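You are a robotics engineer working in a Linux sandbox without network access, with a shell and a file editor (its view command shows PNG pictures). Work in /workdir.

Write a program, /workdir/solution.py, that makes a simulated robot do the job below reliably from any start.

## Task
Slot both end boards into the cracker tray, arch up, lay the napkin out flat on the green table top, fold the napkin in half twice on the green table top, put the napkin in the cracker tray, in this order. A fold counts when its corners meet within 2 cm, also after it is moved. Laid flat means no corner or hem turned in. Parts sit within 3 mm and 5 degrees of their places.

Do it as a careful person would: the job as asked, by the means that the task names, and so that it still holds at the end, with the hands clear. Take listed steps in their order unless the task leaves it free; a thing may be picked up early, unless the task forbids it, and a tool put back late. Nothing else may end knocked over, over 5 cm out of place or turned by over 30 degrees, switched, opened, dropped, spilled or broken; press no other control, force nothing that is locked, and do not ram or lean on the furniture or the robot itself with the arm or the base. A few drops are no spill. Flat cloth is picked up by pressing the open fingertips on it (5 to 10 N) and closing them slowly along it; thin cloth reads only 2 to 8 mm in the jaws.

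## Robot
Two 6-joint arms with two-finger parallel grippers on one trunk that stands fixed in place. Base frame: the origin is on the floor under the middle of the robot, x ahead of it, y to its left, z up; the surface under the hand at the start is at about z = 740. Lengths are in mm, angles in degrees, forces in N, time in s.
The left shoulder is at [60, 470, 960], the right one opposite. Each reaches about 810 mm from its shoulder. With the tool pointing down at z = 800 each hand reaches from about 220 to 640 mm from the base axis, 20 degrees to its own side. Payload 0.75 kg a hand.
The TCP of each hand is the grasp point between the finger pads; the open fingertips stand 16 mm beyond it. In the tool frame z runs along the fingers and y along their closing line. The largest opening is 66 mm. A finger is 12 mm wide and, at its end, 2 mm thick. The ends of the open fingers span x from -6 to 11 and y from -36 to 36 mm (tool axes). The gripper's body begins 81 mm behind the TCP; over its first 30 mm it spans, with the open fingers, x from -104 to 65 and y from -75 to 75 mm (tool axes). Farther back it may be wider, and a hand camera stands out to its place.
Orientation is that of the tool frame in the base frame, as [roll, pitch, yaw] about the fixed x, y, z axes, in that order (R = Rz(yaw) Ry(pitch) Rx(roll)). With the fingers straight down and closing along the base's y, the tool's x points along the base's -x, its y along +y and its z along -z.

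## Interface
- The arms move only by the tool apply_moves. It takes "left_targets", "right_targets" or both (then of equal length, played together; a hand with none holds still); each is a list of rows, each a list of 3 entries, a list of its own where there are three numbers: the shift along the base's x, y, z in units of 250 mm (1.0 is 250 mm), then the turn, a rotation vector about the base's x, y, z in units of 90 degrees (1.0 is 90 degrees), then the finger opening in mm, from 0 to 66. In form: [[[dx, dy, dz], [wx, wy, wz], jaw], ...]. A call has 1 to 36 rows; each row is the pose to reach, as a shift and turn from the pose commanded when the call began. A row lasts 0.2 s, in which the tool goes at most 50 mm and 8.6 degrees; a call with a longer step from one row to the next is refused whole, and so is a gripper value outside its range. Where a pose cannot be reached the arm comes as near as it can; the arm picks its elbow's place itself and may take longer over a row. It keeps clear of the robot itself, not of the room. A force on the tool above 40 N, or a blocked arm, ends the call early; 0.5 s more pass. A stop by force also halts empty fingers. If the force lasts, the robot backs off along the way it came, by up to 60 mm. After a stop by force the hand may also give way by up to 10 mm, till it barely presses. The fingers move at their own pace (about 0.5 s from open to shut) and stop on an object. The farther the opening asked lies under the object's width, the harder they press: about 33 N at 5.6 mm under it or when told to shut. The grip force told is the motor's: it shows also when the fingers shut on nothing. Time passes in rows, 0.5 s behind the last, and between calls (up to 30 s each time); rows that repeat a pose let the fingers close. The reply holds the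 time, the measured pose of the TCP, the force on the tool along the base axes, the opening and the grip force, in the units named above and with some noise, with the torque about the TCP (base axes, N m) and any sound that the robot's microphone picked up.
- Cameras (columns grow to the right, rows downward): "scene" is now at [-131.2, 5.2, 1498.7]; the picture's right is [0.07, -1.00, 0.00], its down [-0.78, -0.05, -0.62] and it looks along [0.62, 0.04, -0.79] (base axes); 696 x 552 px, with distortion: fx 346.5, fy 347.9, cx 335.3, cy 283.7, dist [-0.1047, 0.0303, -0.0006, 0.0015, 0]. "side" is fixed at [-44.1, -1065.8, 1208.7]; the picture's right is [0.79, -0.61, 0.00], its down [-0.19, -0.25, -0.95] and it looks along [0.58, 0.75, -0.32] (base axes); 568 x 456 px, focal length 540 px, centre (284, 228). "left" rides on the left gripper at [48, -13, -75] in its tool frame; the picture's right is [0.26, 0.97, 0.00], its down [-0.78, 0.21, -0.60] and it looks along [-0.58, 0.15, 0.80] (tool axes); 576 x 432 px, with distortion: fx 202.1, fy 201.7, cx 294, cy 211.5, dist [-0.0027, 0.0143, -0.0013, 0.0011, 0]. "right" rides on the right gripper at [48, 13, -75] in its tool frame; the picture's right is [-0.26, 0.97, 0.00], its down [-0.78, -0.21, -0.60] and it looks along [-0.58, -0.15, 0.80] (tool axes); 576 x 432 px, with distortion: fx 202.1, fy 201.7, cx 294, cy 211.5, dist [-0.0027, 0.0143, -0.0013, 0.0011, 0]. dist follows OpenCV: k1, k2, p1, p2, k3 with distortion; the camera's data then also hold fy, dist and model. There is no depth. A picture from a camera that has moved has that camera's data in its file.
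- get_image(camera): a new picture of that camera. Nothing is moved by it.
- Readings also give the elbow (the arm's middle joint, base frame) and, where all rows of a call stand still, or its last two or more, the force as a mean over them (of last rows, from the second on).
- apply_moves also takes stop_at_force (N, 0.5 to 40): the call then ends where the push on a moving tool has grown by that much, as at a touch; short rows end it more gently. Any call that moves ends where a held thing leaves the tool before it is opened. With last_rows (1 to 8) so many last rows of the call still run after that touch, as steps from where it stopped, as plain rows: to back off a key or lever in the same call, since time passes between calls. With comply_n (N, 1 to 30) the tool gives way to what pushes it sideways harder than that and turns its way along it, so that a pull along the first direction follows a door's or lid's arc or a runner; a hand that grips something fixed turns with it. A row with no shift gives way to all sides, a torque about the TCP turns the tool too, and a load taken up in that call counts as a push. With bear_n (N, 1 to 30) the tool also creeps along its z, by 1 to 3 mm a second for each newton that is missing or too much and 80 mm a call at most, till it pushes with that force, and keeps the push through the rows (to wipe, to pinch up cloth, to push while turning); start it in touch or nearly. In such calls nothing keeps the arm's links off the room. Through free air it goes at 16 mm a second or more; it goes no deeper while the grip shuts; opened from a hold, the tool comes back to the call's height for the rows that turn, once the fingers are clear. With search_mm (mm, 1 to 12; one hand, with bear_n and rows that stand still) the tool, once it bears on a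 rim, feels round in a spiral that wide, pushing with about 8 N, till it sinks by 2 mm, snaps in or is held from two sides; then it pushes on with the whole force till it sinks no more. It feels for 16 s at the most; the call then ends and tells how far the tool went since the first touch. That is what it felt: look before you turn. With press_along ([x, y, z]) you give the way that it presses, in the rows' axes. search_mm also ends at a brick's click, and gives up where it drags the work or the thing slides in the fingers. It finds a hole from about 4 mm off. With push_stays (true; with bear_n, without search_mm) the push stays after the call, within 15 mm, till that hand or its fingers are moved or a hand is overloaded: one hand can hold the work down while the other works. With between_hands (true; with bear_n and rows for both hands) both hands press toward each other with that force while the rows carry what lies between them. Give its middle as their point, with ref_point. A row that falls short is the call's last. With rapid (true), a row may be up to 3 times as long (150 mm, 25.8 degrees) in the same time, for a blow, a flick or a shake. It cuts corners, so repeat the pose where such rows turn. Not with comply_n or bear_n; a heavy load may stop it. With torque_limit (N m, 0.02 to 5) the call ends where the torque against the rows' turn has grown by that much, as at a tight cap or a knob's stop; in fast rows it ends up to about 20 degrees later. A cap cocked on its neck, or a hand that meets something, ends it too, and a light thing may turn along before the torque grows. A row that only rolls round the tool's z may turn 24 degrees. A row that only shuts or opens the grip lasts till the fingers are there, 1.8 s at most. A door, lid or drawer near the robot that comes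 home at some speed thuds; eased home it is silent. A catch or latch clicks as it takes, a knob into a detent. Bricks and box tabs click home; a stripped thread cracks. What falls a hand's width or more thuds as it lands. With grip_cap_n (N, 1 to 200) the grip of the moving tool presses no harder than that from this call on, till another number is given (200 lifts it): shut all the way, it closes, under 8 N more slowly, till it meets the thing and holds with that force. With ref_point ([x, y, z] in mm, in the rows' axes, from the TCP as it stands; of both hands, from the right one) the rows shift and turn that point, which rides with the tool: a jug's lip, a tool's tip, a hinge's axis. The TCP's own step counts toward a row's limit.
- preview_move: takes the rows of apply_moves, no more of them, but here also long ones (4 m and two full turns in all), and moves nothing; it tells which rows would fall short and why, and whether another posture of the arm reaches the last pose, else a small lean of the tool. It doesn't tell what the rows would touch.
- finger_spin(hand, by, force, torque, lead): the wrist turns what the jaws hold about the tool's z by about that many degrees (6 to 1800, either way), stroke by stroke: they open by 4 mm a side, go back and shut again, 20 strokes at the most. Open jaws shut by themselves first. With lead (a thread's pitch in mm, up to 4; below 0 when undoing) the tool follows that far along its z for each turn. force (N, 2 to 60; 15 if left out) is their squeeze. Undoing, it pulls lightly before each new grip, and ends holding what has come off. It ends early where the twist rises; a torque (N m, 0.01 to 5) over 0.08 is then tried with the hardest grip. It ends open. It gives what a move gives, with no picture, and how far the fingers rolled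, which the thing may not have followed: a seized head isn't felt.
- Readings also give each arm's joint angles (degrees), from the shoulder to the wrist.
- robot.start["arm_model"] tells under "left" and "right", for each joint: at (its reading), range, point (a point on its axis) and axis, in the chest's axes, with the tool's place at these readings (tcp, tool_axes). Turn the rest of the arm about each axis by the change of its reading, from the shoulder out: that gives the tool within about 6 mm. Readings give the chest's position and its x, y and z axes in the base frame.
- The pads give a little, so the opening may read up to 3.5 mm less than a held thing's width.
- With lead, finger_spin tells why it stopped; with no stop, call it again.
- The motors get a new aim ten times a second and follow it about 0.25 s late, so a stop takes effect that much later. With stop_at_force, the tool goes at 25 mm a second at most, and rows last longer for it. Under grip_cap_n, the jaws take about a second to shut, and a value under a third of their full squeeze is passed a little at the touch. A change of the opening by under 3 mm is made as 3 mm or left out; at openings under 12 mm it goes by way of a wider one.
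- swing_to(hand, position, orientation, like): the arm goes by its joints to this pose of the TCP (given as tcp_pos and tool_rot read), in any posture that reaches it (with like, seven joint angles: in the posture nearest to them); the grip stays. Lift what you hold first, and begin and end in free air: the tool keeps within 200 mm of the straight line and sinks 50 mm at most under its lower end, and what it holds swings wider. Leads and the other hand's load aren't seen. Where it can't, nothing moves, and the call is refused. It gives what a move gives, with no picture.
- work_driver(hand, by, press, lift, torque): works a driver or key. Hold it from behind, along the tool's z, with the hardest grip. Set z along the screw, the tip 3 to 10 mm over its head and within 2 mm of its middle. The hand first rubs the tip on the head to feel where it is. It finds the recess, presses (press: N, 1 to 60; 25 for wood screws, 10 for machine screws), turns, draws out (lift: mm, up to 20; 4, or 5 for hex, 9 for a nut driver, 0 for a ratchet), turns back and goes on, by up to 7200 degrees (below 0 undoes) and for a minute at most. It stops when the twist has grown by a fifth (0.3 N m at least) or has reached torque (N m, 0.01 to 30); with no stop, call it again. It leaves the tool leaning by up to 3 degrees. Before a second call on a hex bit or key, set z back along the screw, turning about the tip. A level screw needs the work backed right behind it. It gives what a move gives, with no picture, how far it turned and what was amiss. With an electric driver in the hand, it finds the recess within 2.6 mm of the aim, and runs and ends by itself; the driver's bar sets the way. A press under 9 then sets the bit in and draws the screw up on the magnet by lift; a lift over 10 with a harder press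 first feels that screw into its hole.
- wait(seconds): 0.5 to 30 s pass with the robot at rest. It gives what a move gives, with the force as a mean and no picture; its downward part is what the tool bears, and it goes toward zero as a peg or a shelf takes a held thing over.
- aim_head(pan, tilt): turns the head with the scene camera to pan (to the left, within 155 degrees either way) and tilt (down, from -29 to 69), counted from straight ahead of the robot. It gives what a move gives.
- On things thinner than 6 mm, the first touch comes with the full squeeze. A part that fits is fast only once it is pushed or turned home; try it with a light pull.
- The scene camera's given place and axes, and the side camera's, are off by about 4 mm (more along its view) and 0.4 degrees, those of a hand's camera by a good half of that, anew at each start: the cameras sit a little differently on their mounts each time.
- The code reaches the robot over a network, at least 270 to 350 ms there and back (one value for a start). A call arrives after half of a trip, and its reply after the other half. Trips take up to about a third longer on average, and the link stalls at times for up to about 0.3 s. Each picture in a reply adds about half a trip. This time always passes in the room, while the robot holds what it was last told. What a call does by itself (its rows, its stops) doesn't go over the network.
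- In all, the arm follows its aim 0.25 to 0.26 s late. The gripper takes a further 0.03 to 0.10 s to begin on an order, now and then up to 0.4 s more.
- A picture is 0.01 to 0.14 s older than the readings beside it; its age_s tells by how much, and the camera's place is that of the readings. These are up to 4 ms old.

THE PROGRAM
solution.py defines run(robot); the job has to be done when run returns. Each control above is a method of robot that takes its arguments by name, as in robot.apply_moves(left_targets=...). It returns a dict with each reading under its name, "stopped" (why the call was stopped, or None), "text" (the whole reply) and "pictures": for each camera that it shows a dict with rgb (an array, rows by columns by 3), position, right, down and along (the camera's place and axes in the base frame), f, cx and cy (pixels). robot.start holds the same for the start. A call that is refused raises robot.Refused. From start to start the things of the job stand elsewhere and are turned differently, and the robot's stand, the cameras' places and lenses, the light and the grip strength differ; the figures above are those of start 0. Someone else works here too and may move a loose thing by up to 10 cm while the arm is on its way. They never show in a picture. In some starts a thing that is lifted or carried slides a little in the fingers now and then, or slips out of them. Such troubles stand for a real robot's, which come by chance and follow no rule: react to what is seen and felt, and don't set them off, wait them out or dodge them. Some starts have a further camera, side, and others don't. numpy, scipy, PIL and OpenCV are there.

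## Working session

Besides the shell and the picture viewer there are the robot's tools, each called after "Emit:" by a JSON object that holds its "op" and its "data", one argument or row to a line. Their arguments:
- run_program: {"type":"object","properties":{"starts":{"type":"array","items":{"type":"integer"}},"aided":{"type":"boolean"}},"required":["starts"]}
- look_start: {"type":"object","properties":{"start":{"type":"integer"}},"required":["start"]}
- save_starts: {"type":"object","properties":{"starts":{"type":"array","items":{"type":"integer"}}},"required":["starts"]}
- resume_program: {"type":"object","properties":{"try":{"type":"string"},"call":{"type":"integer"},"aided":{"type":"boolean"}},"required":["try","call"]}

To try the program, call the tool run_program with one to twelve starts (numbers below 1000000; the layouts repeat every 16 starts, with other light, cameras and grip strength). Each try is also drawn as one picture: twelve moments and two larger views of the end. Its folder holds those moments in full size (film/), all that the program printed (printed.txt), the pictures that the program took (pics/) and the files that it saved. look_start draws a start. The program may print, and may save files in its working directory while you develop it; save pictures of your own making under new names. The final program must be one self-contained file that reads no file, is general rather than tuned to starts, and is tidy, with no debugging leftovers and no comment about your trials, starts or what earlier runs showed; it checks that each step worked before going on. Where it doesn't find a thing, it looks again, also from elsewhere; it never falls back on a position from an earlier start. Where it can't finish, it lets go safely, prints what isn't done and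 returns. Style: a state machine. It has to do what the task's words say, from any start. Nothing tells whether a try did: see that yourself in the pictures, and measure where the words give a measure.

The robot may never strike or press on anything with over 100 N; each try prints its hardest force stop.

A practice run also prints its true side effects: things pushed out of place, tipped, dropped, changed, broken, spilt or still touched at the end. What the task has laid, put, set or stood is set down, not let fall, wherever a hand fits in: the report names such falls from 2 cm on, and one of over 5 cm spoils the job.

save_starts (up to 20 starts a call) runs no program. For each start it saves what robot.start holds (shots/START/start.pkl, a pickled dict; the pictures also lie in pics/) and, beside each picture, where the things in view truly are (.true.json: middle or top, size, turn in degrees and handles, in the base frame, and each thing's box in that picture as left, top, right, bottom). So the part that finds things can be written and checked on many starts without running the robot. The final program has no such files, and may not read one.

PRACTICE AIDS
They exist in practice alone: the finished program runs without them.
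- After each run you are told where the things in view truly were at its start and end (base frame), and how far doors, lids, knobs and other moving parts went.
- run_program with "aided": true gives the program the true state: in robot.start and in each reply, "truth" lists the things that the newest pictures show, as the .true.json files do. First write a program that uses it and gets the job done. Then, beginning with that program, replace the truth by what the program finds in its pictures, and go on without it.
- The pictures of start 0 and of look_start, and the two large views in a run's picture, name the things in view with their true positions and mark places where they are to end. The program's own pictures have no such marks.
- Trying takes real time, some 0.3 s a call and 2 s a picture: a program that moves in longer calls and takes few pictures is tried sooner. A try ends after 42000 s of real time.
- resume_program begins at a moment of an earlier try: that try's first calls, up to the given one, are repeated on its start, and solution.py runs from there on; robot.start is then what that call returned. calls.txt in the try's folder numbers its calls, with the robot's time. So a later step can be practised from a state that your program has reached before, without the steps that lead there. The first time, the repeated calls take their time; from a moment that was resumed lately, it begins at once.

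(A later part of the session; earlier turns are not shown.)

```bash
cd /workdir; cat src/h_plans.py
```

```text
# ---------------------------------------------------------------- plans for the napkin

CORNER_INSET, HEM_INSET, CREASE_INSET, STACK_INSET = 15.0, 13.0, 16.0, 21.0
UPPER_INSET, UPPER_SHIFT, LOWER_INSET = 18.0, 20.0, 6.0
WHOLE_HANG, HALF_HANG, STACK_HANG, WHOLE_SPAN = 290.0, 155.0, 180.0, 298.0
DRAW_GAP, HEM_DRAW, HEM_LEAD = 36.0, 40.0, 35.0


class Lay:
    """A way to lay down cloth that hangs from the hands: they come down while they draw it along the table."""

    def __init__(self, end, line, way, run):
        self.end, self.line, self.way, self.run = np.array([end[0], end[1], TABLE_Z]), line, way, run
        self.across, self.travel = heading(line), heading(line + 90 * way)

    def rectangle(self, width, length):
        """Points round the patch of table that reaches back from the hands' last place."""
        u, v = np.meshgrid(np.linspace(-length, 0, 13), np.linspace(-width / 2, width / 2, 13))
        rim = (np.abs(v) == width / 2) | (u == 0) | (u == -length)
        return self.end + u[rim, None] * self.travel + v[rim, None] * self.across

    def descent(self, length, low):
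        """Marks (way still to go, height) for the point between the hands, from hanging free to this low one."""
        first, second = np.array([[self.run, length + 12], [self.run - 45, length - 18]])
        return [first, second, (second + low) / 2, low]

    def fold_course(self):
        return self.places(self.descent(HALF_HANG, (max(self.run - 1.3 * HALF_HANG - 30, 12), 15)) + [(0, 6)])

    def hem_course(self, length=WHOLE_HANG, lead=HEM_LEAD, draw=HEM_DRAW):
        """For cloth held near its leading end: the hands set it down short of its place and then draw it on."""
        return self.places(self.descent(length, (lead + draw - 4, 20)) + [(lead + draw, 3), (lead, 3)])

    def places(self, marks):
        return [self.end - back * self.travel + UP * height for back, height in marks]


class Pair:
    """Two hands that hold cloth between them, and how each is turned to the line from right to left."""

    def __init__(self, poses, ease=2.0, flat=()):
        self.poses, self.ease, self.flat = poses, ease, flat
        left, right = (tip_of(T) for _, T in sorted(poses.items(), key=lambda item: item[0].name))
        self.middle, self.line, self.span = (left + right) / 2, bearing(left - right), np.linalg.norm((left - right)[:2])

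    def station(self, middle, line=None):
        swing = 0.0 if line is None else wrap(line - self.line)
        half = heading(self.line + swing) * (self.span - self.ease) / 2
        return {arm: (middle + (half if arm.name == "left" else -half) + UP * arm.floor, tool_yaw(T) + swing,
                      rot_z(swing) @ T[:3, 2] if arm in self.flat else DOWN) for arm, T in self.poses.items()}

    def outward(self, arm):
        return heading(self.line) * (1 if arm.name == "left" else -1)


def strain(lay, span, height, lead=0.0):
    """A cost that grows as the hands get toward the end of their reach in a lay."""
    cost = 0.0
    for middle, easy in ((lay.end - lead * lay.travel, 640), (lay.end - lay.run * lay.travel, 770 - 0.15 * height)):
        for name, sign in (("left", 0.5), ("right", -0.5)):
            cost += (max(math.dist((middle + sign * span * lay.across)[:2], SHOULDER[name][:2]) - easy, 0) / 35) ** 2
    return cost


def pinch_strain(name, point, ridge):
    """A rough cost of an arm's reach for a pinch whose ridge runs in this direction."""
    x, y = (point - SHOULDER[name])[:2]
    along, across = abs(x * ridge[0] + y * ridge[1]), x * ridge[1] - y * ridge[0]
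    return (max(math.hypot(max(along - 110, 0), across) - 550, 0) / 12) ** 2


def scoop_strain(name, point, inward):
    """A rough cost of an arm's reach for fingers that point inward under an edge."""
    wrist = point - 70 * inward
    return (max(math.dist(wrist[:2], SHOULDER[name][:2]) - 560, 0) / 12) ** 2 + (max(200 - wrist[0], 0) / 15) ** 2


def lays(table, width, length, lines, ways, runs, overhang):
    """(cost, lay) of the lays that leave cloth of this size on the free table; overhang is the mm that cost 1."""
    ends = np.stack(np.meshgrid(np.arange(230, 700, 10.0), np.arange(-130, 300, 12.0), [0.0]), axis=-1).reshape(-1, 1, 3)
    front = max(table.near, NEAREST_TOUCH - 12)
    for line, way in itertools.product(lines, ways):
        shape = Lay((0, 0), line, way, 0)
        near, over = table.crowding(ends + shape.rectangle(width, length), 12, front + 8)
        costs = near / 6 + over / overhang + table.crowding(ends + shape.rectangle(width, 1), 0, front + 20)[1]
        swept = [table.crowding(ends + shape.rectangle(width, run), 4, PLATFORM_X + 22) for run in runs]
        swept = np.array([(near + over) / 10 + (max(runs) - run) / 35 for (near, over), run in zip(swept, runs)])
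        costs = costs + swept.min(axis=0)
        for k in np.flatnonzero(costs < costs.min() + 6):
            yield costs[k], Lay(ends[k, 0], line, way, runs[swept[:, k].argmin()])


def best_lay(table, pair, ranked, course_of, outlook=lambda lay: 0.0, lift=True, twist=0.0):
    """The best (cost, lay, paths) of the first few (cost, lay) that are unlike each other; outlook adds a cost."""
    plans, tried = [], []
    for cost, lay in sorted(ranked, key=lambda item: item[0]):
        if len(tried) >= 30 or plans and (len(tried) >= 8 or min(plan[0] for plan in plans) < cost + 0.6):
            break
        if any(np.linalg.norm(lay.end - other.end) + 100 * np.linalg.norm(lay.travel - other.travel) < 22 for other in tried):
            continue
        tried.append(lay)
        ahead, course = outlook(lay), course_of(lay)
        top = np.array([pair.middle[0], pair.middle[1], course[0][2]])
        stations = [pair.station(pair.middle + UP * 30), pair.station(top)] if lift else []
        stations.append(pair.station((top + course[0]) / 2 + UP * 15, pair.line + wrap(lay.line - pair.line) / 2))
        stations += [pair.station(place, lay.line) for place in course]
        paths = ahead < np.inf and table.carry(pair.poses, stations, twist)
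        if paths:
            plans.append((cost + ahead + 0.7 * sum(askew(path[-1]) for path in paths.values()), lay, paths))
    return min(plans, key=lambda plan: plan[0], default=None)


def free_middle(table):
    """The middle of the place where the napkin has most room to lie open within both arms' reach."""
    def cost(item):
        return item[0] + (np.linalg.norm(item[1].end - [400 + SIDE / 2, 50, TABLE_Z]) / 50) ** 2

    lay = min(lays(table, SIDE + 20, SIDE, [90], [-1], [SIDE], 6), key=cost)[1]
    return lay.end - SIDE / 2 * lay.travel


def openings(table, home, way, span):
    """(cost, lay) of the lays that spread the whole napkin, toward the robot (way 1) or away from it."""
    return [(cost + (np.linalg.norm(lay.end - SIDE / 2 * lay.travel - home) / 45) ** 2
             + ((lay.line - 90) / 25) ** 2 + strain(lay, span, WHOLE_HANG, HEM_LEAD), lay)
            for cost, lay in lays(table, SIDE + 10, SIDE, (70, 80, 90, 100, 110), [way], (360, 385, 410), 8)]


def hem_first(table, paths, travel):
    """The paths of a hem course with the fingers pointing ahead while they come down, so that the hem lands ahead."""
    def pointing(arm, T):
        ahead = math.degrees(math.asin(T[:3, 2] @ travel))
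        turned = (about_tips(T, np.cross(travel, UP) * max(lean - ahead, 0)) for lean in (26, 18, 10))
        return next((P for P in turned if arm.slack(P) > 3 and table.admits(P, 2)), T)

    return {arm: path[:-3] + [pointing(arm, T) for T in path[-3:-1]] + path[-2:] for arm, path in paths.items()}


def plan_opening(table, pair, home, way):
    """(lay, paths) that lay hanging cloth out open, in this way if it can be."""
    for way in (way, -way):
        plan = best_lay(table, pair, openings(table, home, way, pair.span), Lay.hem_course, lift=False, twist=36)
        if plan:
            return plan[1], hem_first(table, plan[2], plan[1].travel)
    raise Setback("there is no room to lay the napkin out")


def plan_lift(table, pair, home):
    """Paths that lift held cloth off the table, with the hands side by side over its free middle; or None."""
    top = np.array([min(home[0], 420), min(home[1], 90), TABLE_Z + SIDE + 30])
    swing = wrap(90 - pair.line)
    return table.carry(pair.poses, [pair.station(pair.middle + UP * 30)] + [
        pair.station(pair.middle + (top - pair.middle) * [part ** 2, part ** 2, part], pair.line + swing * part ** 2)
        for part in (0.45, 0.75, 1.0)])


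def edge_grasps(table, cloth, arms, a, b, margin):
    """(cost, poses) to pinch the cloth at both ends of a stretch of its outline, for either order of the hands."""
    ends, found = [], []
    for tip, along in ((a, unit(b - a)), (b, unit(a - b))):
        spots = [(cloth.spot(tip, bearing(along) + 90 + skew, PINCH_GAP, margin), skew) for skew in (0, -15, 15, -30, 30, -50, 50)]
        ends.append((tip, along, [(spot, skew) for spot, skew in spots if spot is not None]))
    for order in (ends, ends[::-1]):
        if order[0][1][1] < 0.3:
            found.append(best_together({arm: [
                (0.5 * cost + (abs(skew) / 25) ** 1.5 + max(np.linalg.norm(spot - tip) - 44, 0) / 15, T) for spot, skew in spots
                for cost, T in table.stances(arm, spot, bearing(along) + 90 + skew)]
                for arm, (tip, along, spots) in zip(arms, order)}, PINCH_GAP))
    return [grasp for grasp in found if grasp and Pair(grasp[1]).span > 110]


def plan_hang(table, cloth, arms, home, leading, margin):
    """(poses, way to lay) for the best edge to lift the napkin by; or None."""
    lay_cost = {way: min(cost for cost, _ in openings(table, home, way, WHOLE_SPAN)) for way in (1, -1)}
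    plans = []
    for cost, a, b in cloth.edges(leading)[:8]:
        if plans and cost > min(plan[0] for plan in plans) - 0.3:
            break
        for effort, poses in edge_grasps(table, cloth, arms, a, b, margin):
            pair = Pair(poses)
            way = 1 if np.cross(b - a, UP) @ heading(pair.line + 90) > 0 else -1
            if plan_lift(table, pair, home):
                plans.append((cost + 0.4 * effort + 0.15 * (lay_cost[way] - min(lay_cost.values())), poses, way))
    return min(plans, key=lambda plan: plan[0])[1:] if plans else None


def plan_drag(table, cloth, arms, goal):
    """{arm: (first pose, shift)} for a stroke that slides the napkin toward a goal by its foremost part; or None."""
    shift, options = goal - cloth.middle, []
    inner = cloth.points[table.chart.value(cloth.depth, cloth.points) > 16]
    for arm, ahead in itertools.product(arms, (200, 50, 0) if len(inner) else ()):
        start = inner[np.linalg.norm(inner - cloth.middle - ahead * unit(shift), axis=1).argmin()]
        for part in (1.0, 0.8, 0.6):
            found = table.strokes(arm, start, start + part * shift)
            options += [(cost + 10 * (1 - part) + (200 - ahead) / 150, {arm: (T, part * shift)}) for cost, T in found]
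            if found:
                break
    return min(options, key=lambda option: option[0])[1] if options else None


def hem_pull(table, cloth, arms, hem):
    """(cost, strokes) that pull a hem straight and out to where it belongs, or None."""
    a, b, c, d = np.roll(cloth.corners, -hem, axis=0)
    peaks, along = np.roll(cloth.peaks, -hem, axis=0)[:2], unit(b - a + c - d)
    outward = np.cross(along, UP)
    starts = [cloth.spot(peak, 0, 0, 13) for peak in peaks]
    goals = (c + d) / 2 + SIDE * outward + np.outer([-1, 1], along) * (SIDE / 2 + 3)
    least = np.max((peaks - goals) @ outward)
    for extra in (28, 18, 8, -4, -20, -40):
        ends = goals + outward * max(extra, least)
        shifts, found = ends - peaks, []
        if table.at(table.berth, ends).min() < 4 or ends[:, 0].min() < table.near + 4:
            continue
        for order in ([0, 1], [1, 0]):
            if unit(starts[order[0]] - starts[order[1]])[1] > -0.3:
                choice = best_together({arm: table.strokes(arm, starts[k], starts[k] + shifts[k])
                                        for arm, k in zip(arms, order)}, STROKE_GAP)
                if choice:
                    found.append((choice[0] + (28 - extra) / 10, {arm: (choice[1][arm], shifts[k]) for arm, k in zip(arms, order)}))
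        if found:
            return min(found, key=lambda option: option[0])
    return None


def plan_smoothing(table, cloth, arms, pulled):
    """(strokes, outward direction) for the hem that most needs pulling, given the directions pulled so far; or None."""
    plans = []
    for hem in range(4):
        a, b, c, d = np.roll(cloth.peaks, -hem, axis=0)
        outward = unit(a + b - c - d)
        pull = hem_pull(table, cloth, arms, hem)
        if pull and max(np.linalg.norm(shift) for _, shift in pull[1].values()) > 10:
            drawn = sum(shift @ outward for _, shift in pull[1].values())
            gain = (1.5 * max(SIDE - math.dist(a, b), 0) + cloth.ragged[hem] + 0.4 * abs(cloth.skew)
                    + 0.5 * min(max(2 * SIDE - math.dist(a, d) - math.dist(b, c), 0), 0.6 * drawn))
            plans.append((pull[0] - gain * 0.35 ** sum(outward @ old > 0.7 for old in pulled), pull[1], outward))
    return min(plans, key=lambda plan: plan[0])[1:] if plans else None


def fold_grasp(table, arms, ends, insets, skews=(0, -12, 12, -24, 24)):
    """The best (cost, poses) to pinch a fold line this far inside its two ends, or None."""
    found = []
    for order in ([0, 1], [1, 0]):
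        inward = unit(ends[order[1]] - ends[order[0]])
        if inward[1] < 0.3:
            found.append(best_together({arm: [(cost + (skew / 15) ** 2, T) for skew in skews for cost, T in table.stances(
                arm, ends[k] + sign * inward * (insets[k] + PINCH_GAP / 2 * math.sin(math.radians(abs(skew)))),
                bearing(inward) + 90 + skew)] for arm, k, sign in zip(arms, order, (1, -1))}, PINCH_GAP))
    return min(((*f, {}) for f in found if f), key=lambda f: f[0], default=None)


def doubled_grasp(table, arms, hems, crease):
    """The best (cost, poses, {arm: pose that draws the upper hem back}) to lift two layers by a fold line, or None."""
    found, inward = [], unit(crease - hems)
    along = bearing(inward) + 90
    for at_hems, at_crease in (arms, arms[::-1]):
        if inward[1] * (1 if at_hems.name == "left" else -1) > 0.35:
            continue
        upper = [(cost, T) for cost, T in table.stances(at_hems, hems + inward * UPPER_INSET, along)
                 if table.bears(at_hems, shifted(T, inward * UPPER_SHIFT), PINCH_GAP) > 0]
        options = {at_hems: [(cost, T) for cost, T in table.stances(at_hems, hems + inward * LOWER_INSET, along)
                             if T[:3, 2] @ inward > 0.3],
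                   at_crease: table.stances(at_crease, crease - inward * CREASE_INSET, along)}
        grasp = upper and best_together({arm: options[arm] for arm in arms}, PINCH_GAP)
        if grasp:
            cost, first = min(((cost + apart(T, grasp[1][at_hems])[1] / 90, T) for cost, T in upper), key=lambda option: option[0])
            found.append((grasp[0] + cost, grasp[1], {at_hems: (first, inward * UPPER_SHIFT)}))
    return min(found, key=lambda grasp: grasp[0], default=None)


def stack_grasps(table, arm, corner, inward):
    """(cost, pose) to pinch the folded napkin at the corner where its four corners lie."""
    found, tip = [], corner + inward * math.sqrt(2) * STACK_INSET
    for skew in (0, -22, 22, -45, 45):
        point = tip + heading(bearing(inward) + skew) * PINCH_GAP / 2
        found += [(cost + abs(skew) / 25, T) for cost, T in table.stances(arm, point, bearing(inward) + skew)]
    return sorted(found, key=lambda option: option[0])


def next_fold(table, arms, lay, roughly):
    """The cost of pinching the napkin for its second fold after this lay."""
    crease, hems, inward = lay.end + 12 * lay.travel, lay.end - HALF_HANG * lay.travel, lay.travel
    if roughly:
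        return min((pinch_strain(scooping, hems, inward) + pinch_strain(pinching, crease, inward) + scoop_strain(scooping, hems, inward)
                    for scooping, pinching, side in (("left", "right", 1), ("right", "left", -1)) if inward[1] * side < 0.35))
    grasp = doubled_grasp(table, arms, hems, crease)
    return 0.4 * grasp[0] if grasp else np.inf


def next_carry(table, arm, lay, side, roughly):
    """The cost of pinching the napkin's four corners after this lay, with the first fold's hems to this side."""
    corner, inward = lay.end - HALF_HANG * lay.travel + side * lay.across * SIDE / 4, unit(lay.travel - side * lay.across)
    if roughly:
        return pinch_strain(arm.name, corner + 50 * inward, np.cross(inward, UP)) / 4
    grasps = stack_grasps(table, arm, corner, inward)
    return 0.4 * grasps[0][0] if grasps else np.inf


def plan_fold(table, arms, corners, open_side):
    """(grasp poses, ridge poses, lay, paths) that halve the napkin; open_side is where the hems of a first fold lie, or None."""
    middles, second = (corners + np.roll(corners, -1, axis=0)) / 2, open_side is not None
    choices = sorted((middles[[0, 2]], middles[[1, 3]]), key=lambda ends: np.linalg.norm(ends[0] - ends[1]))
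    if second:
        grasps = [doubled_grasp(table, arms, *sorted(choices[0], key=lambda end: -end @ open_side))]
    else:
        grasps = [fold_grasp(table, arms, ends, (HEM_INSET, HEM_INSET)) for ends in choices]
    for _, poses, ridges in sorted(filter(None, grasps), key=lambda grasp: grasp[0]):
        pair = Pair(poses, ease=10.0)

        def outlook(lay, roughly=False):
            if second:
                return next_carry(table, arms[1], lay, np.sign(open_side @ heading(pair.line)), roughly)
            return next_fold(table, arms, lay, roughly)

        lines = [line for line in pair.line + np.arange(-90, 91, 15) if -10 < wrap(line - 90) + 90 < 190]
        goal = np.array([400, 20, TABLE_Z] if second else [430, 75, TABLE_Z])
        ranked = [(cost + (np.linalg.norm(lay.end - 70 * lay.travel - goal) / 70) ** 2 + strain(lay, pair.span, HALF_HANG)
                   + (wrap(lay.line - pair.line) / 50) ** 2 + outlook(lay, True), lay)
                  for cost, lay in lays(table, pair.span + 30, HALF_HANG + 8, lines, (1, -1), (200, 225, 250), 1)]
        plan = best_lay(table, pair, ranked, Lay.fold_course, outlook)
        if plan:
            return poses, ridges, plan[1], plan[2]
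    raise Setback("there is no way to fold the napkin where it lies")


def plan_stowing(table, arm, corner, inward, tray):
    """(grasp pose, lay, paths) that carry the folded napkin by a corner and lay it along a diagonal of the tray."""
    plans, high = [], TABLE_Z + LOW_THINGS + STACK_HANG + 50
    for cost, T in stack_grasps(table, arm, corner, inward)[:12:3]:
        start = tip_of(T)
        for diagonal in yaw_of(tray) + np.array([45, 135, 225, 315]):
            lay = Lay(tray[:3, 3] + heading(diagonal) * (SIDE / 2 / math.sqrt(2) + 5), diagonal - 90, 1, SIDE / math.sqrt(2) + 24)
            course = [place + UP * TRAY_FLOOR for place in lay.hem_course(STACK_HANG, math.sqrt(2) * STACK_INSET + DRAW_GAP / 2, 22)]
            over = np.array([course[0][0], course[0][1], high])
            top = np.array([start[0], start[1], high]) + inward * 60
            swing = wrap(diagonal + 180 - bearing(inward))
            for swing in (swing, swing - 360 * np.sign(swing))[:1 + (abs(swing) > 120)]:
                marks = [(start + UP * 30, 0), (top, 0)] + [(top + part * (over - top), part) for part in (0.33, 0.67, 1)]
                paths = table.carry({arm: T}, [{arm: (place + UP * arm.floor, tool_yaw(T) + part * swing, DOWN)}
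                                               for place, part in marks + [(place, 1) for place in course]], 20)
                if paths:
                    last = paths[arm][-1]
                    plans.append((cost + abs(swing) / 120 + 8 * (1 + last[2, 2]) + 2 * askew(last), T, lay, paths))
    if not plans:
        raise Setback("there is no way to take the napkin to the tray")
    _, T, lay, paths = min(plans, key=lambda plan: plan[0])
    return T, lay, hem_first(table, paths, lay.travel)
```

```bash
cd /workdir; cat src/i_hands.py src/j_job.py
```

```text
# ---------------------------------------------------------------- handling cloth

PINCH_FORCE, THINNEST_CLOTH, THICKEST_CLOTH, HEM_DIP, RIDGE_GAP = 12.0, 1.0, 16.0, 5.0, 28.0


def holds_cloth(arm):
    return arm.jaw == 0 and THINNEST_CLOTH < arm.gap <= THICKEST_CLOTH


class Hands:
    """What the fingers do with cloth."""

    def __init__(self, rig):
        self.rig = rig

    def approach(self, poses, jaw):
        self.rig.travel({arm: shifted(T, UP * 45) for arm, T in poses.items()}, jaw=jaw, height=860)
        self.rig.move({arm: shifted(T, UP * (arm.floor + 12)) for arm, T in poses.items()}, speed=120)
        self.rig.move({arm: shifted(T, UP * (arm.floor + 3)) for arm, T in poses.items()}, speed=50)

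    def feel_floor(self, arms):
        """Notes the height at which the fingertips read when they bear on the table."""
        for arm in arms:
            edge = apply(arm.pose, box([-1.0, 9.4], [0.0], [TIP]))[:, 2].min() - TABLE_Z - 0.5
            arm.floor = float(np.clip(edge, -7.0, arm.floor + 4.0))

    def bear(self, rows, force):
        """Bears on the table through rows of (pose, opening) for each arm."""
        return self.rig.play({arm: [(arm.joints(T), jaw) for T, jaw in steps] for arm, steps in rows.items()},
                             bear_n=force, press_along=DOWN)

    @staticmethod
    def righted(arm, angle):
        """The arm's pose, tipped by as much of this angle as a row and the arm's reach allow."""
        poses = (tipped(arm.pose, part * np.clip(angle, -7, 7)) for part in (1.0, 0.7, 0.4))
        return next((T for T in poses if arm.slack(T) > 0), arm.pose)

    def pinch(self, arms, gap, force):
        """Bears on the cloth with both open fingertips alike and shuts them; returns the arms that hold nothing."""
        self.bear({arm: [(arm.pose, gap)] * 3 for arm in arms}, force)
        level = {arm: self.righted(arm, -1.3 * tilt_of(arm.pose)) for arm in arms}
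        self.bear({arm: [(T, gap)] * 3 + [(T, 0.0)] for arm, T in level.items()}, force)
        if any(arm.gap > THICKEST_CLOTH for arm in arms):
            self.bear({arm: [(arm.pose, 0.0)] for arm in arms}, force)
        self.feel_floor(arms)
        return [arm for arm in arms if not holds_cloth(arm)]

    def take(self, poses):
        """Pinches the cloth with these poses and lifts it a little; a hand that misses tries once more."""
        self.approach(poses, PINCH_GAP)
        empty = self.pinch(poses, PINCH_GAP, PINCH_FORCE)
        if empty:
            self.bear({arm: [(arm.pose, PINCH_GAP + 8)] for arm in empty}, 6)
            empty = self.pinch(empty, PINCH_GAP + 8, PINCH_FORCE + 4)
        if empty:
            self.unpinch(poses)
            raise Setback("the fingers did not get hold of the napkin")
        self.follow({arm: [shifted(arm.pose, UP * 30 + (arm.tip - tip_of(T)) * [1, 1, 0])] for arm, T in poses.items()}, speed=80)

    def shift_upper(self, arm, T, shift):
        """Pinches the upper layer alone, sets it down this far on and smooths it again."""
        self.approach({arm: T}, PINCH_GAP)
        if self.pinch([arm], PINCH_GAP, PINCH_FORCE):
            self.unpinch([arm])
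            raise Setback("the fingers did not get hold of the upper layer")
        start = shifted(arm.pose, (tip_of(T) - arm.tip) * [1, 1, 0])
        self.follow({arm: [shifted(arm.pose, UP * 22 + start[:3, 3] - arm.pose[:3, 3] + 0 * shift)]}, speed=80)
        self.follow({arm: [shifted(start, shift + UP * height) for height in (14, 3)]}, speed=50)
        self.unpinch([arm])

    def raise_ridge(self, arm, T):
        """Draws all layers up into an arch between the fingertips, with a light touch, and leaves it standing."""
        self.approach({arm: T}, FULL_GAP)
        self.bear({arm: [(arm.pose, FULL_GAP)] * 3}, 4)
        level = self.righted(arm, -1.3 * tilt_of(arm.pose))
        self.bear({arm: [(level, FULL_GAP)] * 3 + [(level, RIDGE_GAP)]}, 4)
        self.feel_floor([arm])
        self.rise([arm])

    def scoop(self, arm, T):
        """Slips the lower finger into an arch and takes the cloth by its faces."""
        T = shifted(T, UP * (arm.floor + 4))
        self.rig.travel({arm: backed(T)}, jaw=SCOOP_GAP, height=850)
        self.rig.move({arm: [blend(backed(T), T, 0.7), T]}, speed=70)
        self.rig.grip([arm], 0.0)
        arm.scooping = True

    def follow(self, paths, first=0, last=None, **options):
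        """Moves along a stretch of planned paths with the cloth in the fingers."""
        reply = self.rig.move({arm: path[first:last] for arm, path in paths.items()}, **options)
        if not all(map(holds_cloth, paths)):
            raise Setback("the napkin slipped from the fingers")
        if reply["stopped"] or any(apart(arm.pose, path[first:last][-1])[0] > 40 for arm, path in paths.items()):
            raise Setback("the hands fell short with the napkin")

    def lay_fold(self, paths, travel):
        """Lifts cloth by its fold line, lets it come to rest, lays it down and lets go."""
        self.follow(paths, 0, -4, speed=130, hold=3)
        self.follow(paths, -4, None, speed=110)
        self.release(paths, 14 * travel)

    def lay_out(self, paths, travel):
        """Lays down cloth that hangs from near its leading end, and draws that straight with the leading fingertips."""
        self.follow(paths, 0, -6, speed=130, hold=3)
        self.follow(paths, -6, -3, speed=110)
        self.follow(paths, -3, -1, speed=60)
        self.bear({arm: [(arm.pose, 0.0)] * 2 for arm in paths}, 4)
        rows = {}
        for arm, (*_, down, end) in paths.items():
            first = self.righted(arm, -HEM_DIP * np.sign(down[:3, 1] @ travel) - tilt_of(arm.pose))
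            end = shifted(end, UP * (tip_of(first) - tip_of(end))[2])
            last = next((T for T in [tipped(end, tilt_of(first) - tilt_of(end))] if arm.slack(T) > 0), end)
            rows[arm] = [(first, 0.0)] + [(blend(first, last, part), DRAW_GAP) for part in (0, 0.25, 0.5, 0.75, 1, 1)]
        self.bear(rows, 4)
        self.rise(paths)

    def stretch(self, moving, holding):
        """Draws one hand away from the other until the cloth between them is taut."""
        pair = Pair({arm: arm.pose for arm in (moving, holding)})
        outward = pair.outward(moving)
        if pair.span < WHOLE_SPAN - 20:
            self.rig.move({moving: [shifted(moving.pose, outward * step) for step in (-8, 3)]}, speed=50, hold=1)
            self.rig.move({moving: shifted(moving.pose, outward * (WHOLE_SPAN - pair.span))}, speed=25, stop_at_force=5)
        if not (holds_cloth(moving) and holds_cloth(holding)):
            raise Setback("the napkin slipped from the fingers")

    def rise(self, arms, sweep=(0.0, 0.0, 0.0)):
        paths = {}
        for arm in arms:
            away = -40 * unit(arm.pose[:3, 2] * [1, 1, 0]) if arm.scooping else np.array(sweep)
            paths[arm], arm.scooping = [arm.nearest(shifted(arm.pose, away + UP * height)) for height in (6, 70)], False
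        self.rig.move(paths, speed=110)

    def release(self, arms, sweep=(0.0, 0.0, 0.0)):
        """Opens the fingers a little and draws them off the cloth."""
        self.rig.grip(arms, 16.0)
        self.rise(arms, sweep)

    def unpinch(self, arms):
        """Opens the fingers on the table, so that they smooth out what they had drawn up, and lifts them."""
        self.bear({arm: [(arm.pose, 0.0)] * 2 + [(arm.pose, PINCH_GAP)] for arm in arms}, 5)
        self.rise(arms)

    def draw(self, strokes):
        """Sets the fingertips on the cloth and slides it along the table: for each arm a first pose and a shift."""
        self.approach({arm: first for arm, (first, _) in strokes.items()}, STROKE_GAP)
        self.bear({arm: [(arm.pose, STROKE_GAP)] * 2 for arm in strokes}, 4)
        self.rig.move({arm: shifted(arm.pose, shift) for arm, (_, shift) in strokes.items()},
                      speed=100, hold=1, bear_n=4, press_along=DOWN)
        self.rise(strokes)


# ---------------------------------------------------------------- the job

class Job:
    """The state machine: each state is a method that returns the name of the next."""

    def __init__(self, robot):
        self.rig = Rig(robot)
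        self.arms = self.left, self.right = self.rig.left, self.rig.right
        self.joiner, self.hands = Joiner(self.rig, self.right), Hands(self.rig)
        self.tray, self.seated, self.racked = None, [], [-1, 1]
        self.table, self.cloth, self.home, self.goal = None, None, None, None
        self.leading, self.pulled, self.open_sides = np.zeros(3), [], []
        self.slot, self.rack_moved, self.setbacks = None, pose(), {}

    def run(self):
        state = "orient"
        while state != "done":
            try:
                state = getattr(self, state)()
            except Setback as setback:
                print(f"{state}: {setback}")
                self.setbacks[state] = self.setbacks.get(state, 0) + 1
                if self.setbacks[state] > 4:
                    break

    def park(self, *arms):
        """Takes the hands up and aside, out of the scene camera's view of the table."""
        goals = {arm: tool_pose([270, 480 if arm is self.left else -520, 1080], 180) for arm in arms}
        goals = {arm: T for arm, T in goals.items() if apart(arm.pose, T)[0] > 30}
        if goals:
            self.rig.travel(goals)

    def survey(self):
        """A picture of the table, with the tray's place brought up to date."""
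        shot = self.rig.look()
        if self.tray is not None:
            tray = tray_bodies(self.tray[0].frame.world, self.seated)
            if best_fit([shot], [tray], outline=(5, 3), edge=(2, 1.5))[1] > 0.55:
                self.tray = tray
                return shot
        T = find_tray(shot, self.seated)
        if T is None:
            raise Setback("the tray is not to be seen")
        self.tray = tray_bodies(T, self.seated)
        return shot

    def orient(self):
        """Finds the tray, and calibrates both arms and all cameras on it."""
        rig, left, right = self.rig, self.left, self.right
        self.park(left, right)
        rig.call("aim_head", pan=0.0, tilt=52.0)
        self.survey()
        tray = self.tray[0].frame.world
        middle, views = tray[:3, 3] + UP * 20, []
        for group in ([(right, middle + [-80, -40, 350], 180, 8), (left, [380, 330, 1000], 90, 52)],
                      [(right, middle + [-60, 230, 260], 90, 48)],
                      [(right, middle + [40, -120, 280], 90, 0), (left, [450, 150, 1000], 45, 50)],
                      [(right, middle + [-100, -200, 300], 230, 45), (left, [330, 20, 1000], 100, 45)]):
            rig.travel({arm: arm.nearest(viewing_pose(middle, np.array(eye), yaw, slant)) for arm, eye, yaw, slant in group})
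            for arm, *_ in group:
                shot = rig.look(arm, 15, 5)
                mount = measure_mount(shot, arm)
                if fit([shot], [Body(TRAY, Frame(tray))], outline=(40, 30, 20, 10, 5)).min() > 0.5:
                    views.append((arm, arm.q.copy(), shot, mount))
        self.park(left, right)
        self.tray = tray_bodies(calibrate(rig, rig.look(), views, tray), ())
        return "fetch_board"

    def fetch_board(self):
        """Takes the nearest board out of the rack."""
        self.park(self.right)
        shot = self.survey()
        rack = find_rack(shot, self.racked, self.tray)
        if rack is None:
            raise Setback("the rack is not to be seen")
        self.slot = self.free_slots(rack[0].frame.world)[0]
        rack = self.joiner.take(rack, *plan_fetch(self.right, rack, self.tray, self.slot), self.tray)
        table = Table(shot, self.tray[0].frame.world)
        move, T = plan_pull(self.right, rack, self.joiner.grip, self.tray, table, self.rack_moved)
        if not np.allclose(move, pose()):
            self.joiner.pull(T)
            self.rack_moved = self.rack_moved @ move
        self.racked = self.racked[1:]
        self.joiner.lift()
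        return "seat_board"

    def free_slots(self, rack):
        """The empty slots, the one farther from the rack first."""
        tray = self.tray[0].frame.world
        return sorted({-1, 1} - set(self.seated), key=lambda side: -apart(tray @ slot_pose(side), rack)[0])

    def seat_board(self):
        """Slots the board in the hand into the tray."""
        if self.setbacks.get("seat_board"):
            self.survey()
        ways = ways_to_seat(self.right, self.right.pose, self.joiner.grip, self.tray, self.slot)
        if not ways:
            raise Setback("the slot is out of reach")
        tray = self.joiner.seat(self.tray, ways[0][1], self.seated)
        self.seated.append(self.slot)
        self.tray = tray_bodies(tray[0].frame.world, self.seated)
        return "fetch_board" if self.racked else "spread"

    def view_napkin(self):
        self.park(*self.arms)
        self.table = Table(self.survey(), self.tray[0].frame.world)
        if self.table.cloth is None:
            raise Setback("the napkin is not to be seen")
        self.cloth = Cloth(self.table)
        return self.table, self.cloth

    def spread(self):
        """Looks at the napkin and decides how to get it flat."""
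        table, cloth = self.view_napkin()
        self.home, self.open_sides = free_middle(table), []
        if cloth.flaws(table.near) < 1 + 0.15 * len(self.pulled):
            return "fold"
        if cloth.nearly_open and len(self.pulled) < 3:
            return "smooth"
        self.goal = self.home
        return "drag" if np.linalg.norm(cloth.middle - self.home) > 130 else "hang"

    def drag(self):
        """Slides the napkin over the table by its foremost part, which also loosens a heap."""
        strokes = plan_drag(self.table, self.cloth, self.arms, self.goal)
        if strokes is None:
            raise Setback("the napkin is out of reach")
        self.hands.draw(strokes)
        self.leading = np.zeros(3)
        return "spread"

    def hang(self):
        """Lifts the napkin by the ends of its most hem-like edge, stretches it and lays it out."""
        margin = CORNER_INSET + 5 * self.setbacks.get("hang", 0) % 15
        plan = plan_hang(self.table, self.cloth, self.arms, self.home, self.leading, margin)
        if plan is None:
            self.goal = self.home + [0, 220, 0]
            return "drag"
        poses, way = plan
        self.hands.take(poses)
        paths = plan_lift(self.table, self.pair(), self.home)
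        if paths is None:
            raise Setback("the napkin cannot be lifted")
        self.hands.follow(paths, speed=130, hold=2)
        self.hands.stretch(self.left, self.right)
        lay, paths = plan_opening(self.table, self.pair(), self.home, way)
        self.hands.lay_out(paths, lay.travel)
        self.leading, self.pulled = lay.travel, []
        return "spread"

    def smooth(self):
        """Pulls the hem straight that needs it most, with the fingertips on its two corners."""
        plan = plan_smoothing(self.table, self.cloth, self.arms, self.pulled)
        if plan is None:
            return "hang"
        self.hands.draw(plan[0])
        self.pulled.append(plan[1])
        return "spread"

    def set_down(self):
        """Lays what the hands still hold of the napkin on the free middle of the table."""
        holding = [arm for arm in self.arms if holds_cloth(arm)]
        if holding and max(arm.tip[2] for arm in holding) > TABLE_Z + 70:
            self.park(*(arm for arm in self.arms if arm not in holding))
            middle, paths = np.mean([arm.tip for arm in holding], axis=0), None
            for reach in (1.0, 0.5, 0.0):
                first, last = self.home + [90 * reach, 0, middle[2] - TABLE_Z], self.home + [-110 * reach, 0, 10]
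                paths = paths or self.table.carry({arm: arm.pose for arm in holding}, [
                    {arm: (arm.tip + first + part * (last - first) - middle, tool_yaw(arm.pose), DOWN) for arm in holding}
                    for part in (0.0, 0.5, 1.0)])
            self.rig.move(paths or {arm: arm.nearest(shifted(arm.pose, UP * (TABLE_Z + 70 - middle[2]))) for arm in holding},
                          speed=110)
        low = [arm for arm in self.arms if arm in holding or arm.tip[2] < TABLE_Z + 30]
        if low:
            self.hands.release(low)
        return "spread"

    def pair(self):
        return Pair({arm: arm.pose for arm in self.arms})

    def fold(self):
        """Pinches the napkin's middle line at both ends, lifts it and lays the doubled cloth down."""
        open_side = self.open_sides[0] if self.open_sides else None
        poses, ridges, lay, paths = plan_fold(self.table, self.arms, self.cloth.corners, open_side)
        for arm, (T, shift) in ridges.items():
            self.hands.shift_upper(arm, T, shift)
        self.hands.take(poses)
        self.hands.lay_fold(paths, lay.travel)
        self.open_sides = [rot_z(lay.line - Pair(poses).line) @ side for side in self.open_sides] + [-lay.travel]
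        return "check_fold"

    def check_fold(self):
        self.view_napkin()
        return "fold" if len(self.open_sides) < 2 else "stow"

    def stow(self):
        """Carries the folded napkin by the corner where its four corners lie, and lays it in the tray."""
        cloth = self.cloth
        k = np.argmax(cloth.corners @ sum(self.open_sides))
        T, lay, paths = plan_stowing(self.table, self.right, cloth.corners[k],
                                     unit(cloth.corners[k - 2] - cloth.corners[k]), self.tray[0].frame.world)
        self.hands.take({self.right: T})
        self.hands.lay_out(paths, lay.travel)
        return "inspect"

    def inspect(self):
        self.park(*self.arms)
        self.survey()
        return "done"


def run(robot):
    Job(robot).run()
```

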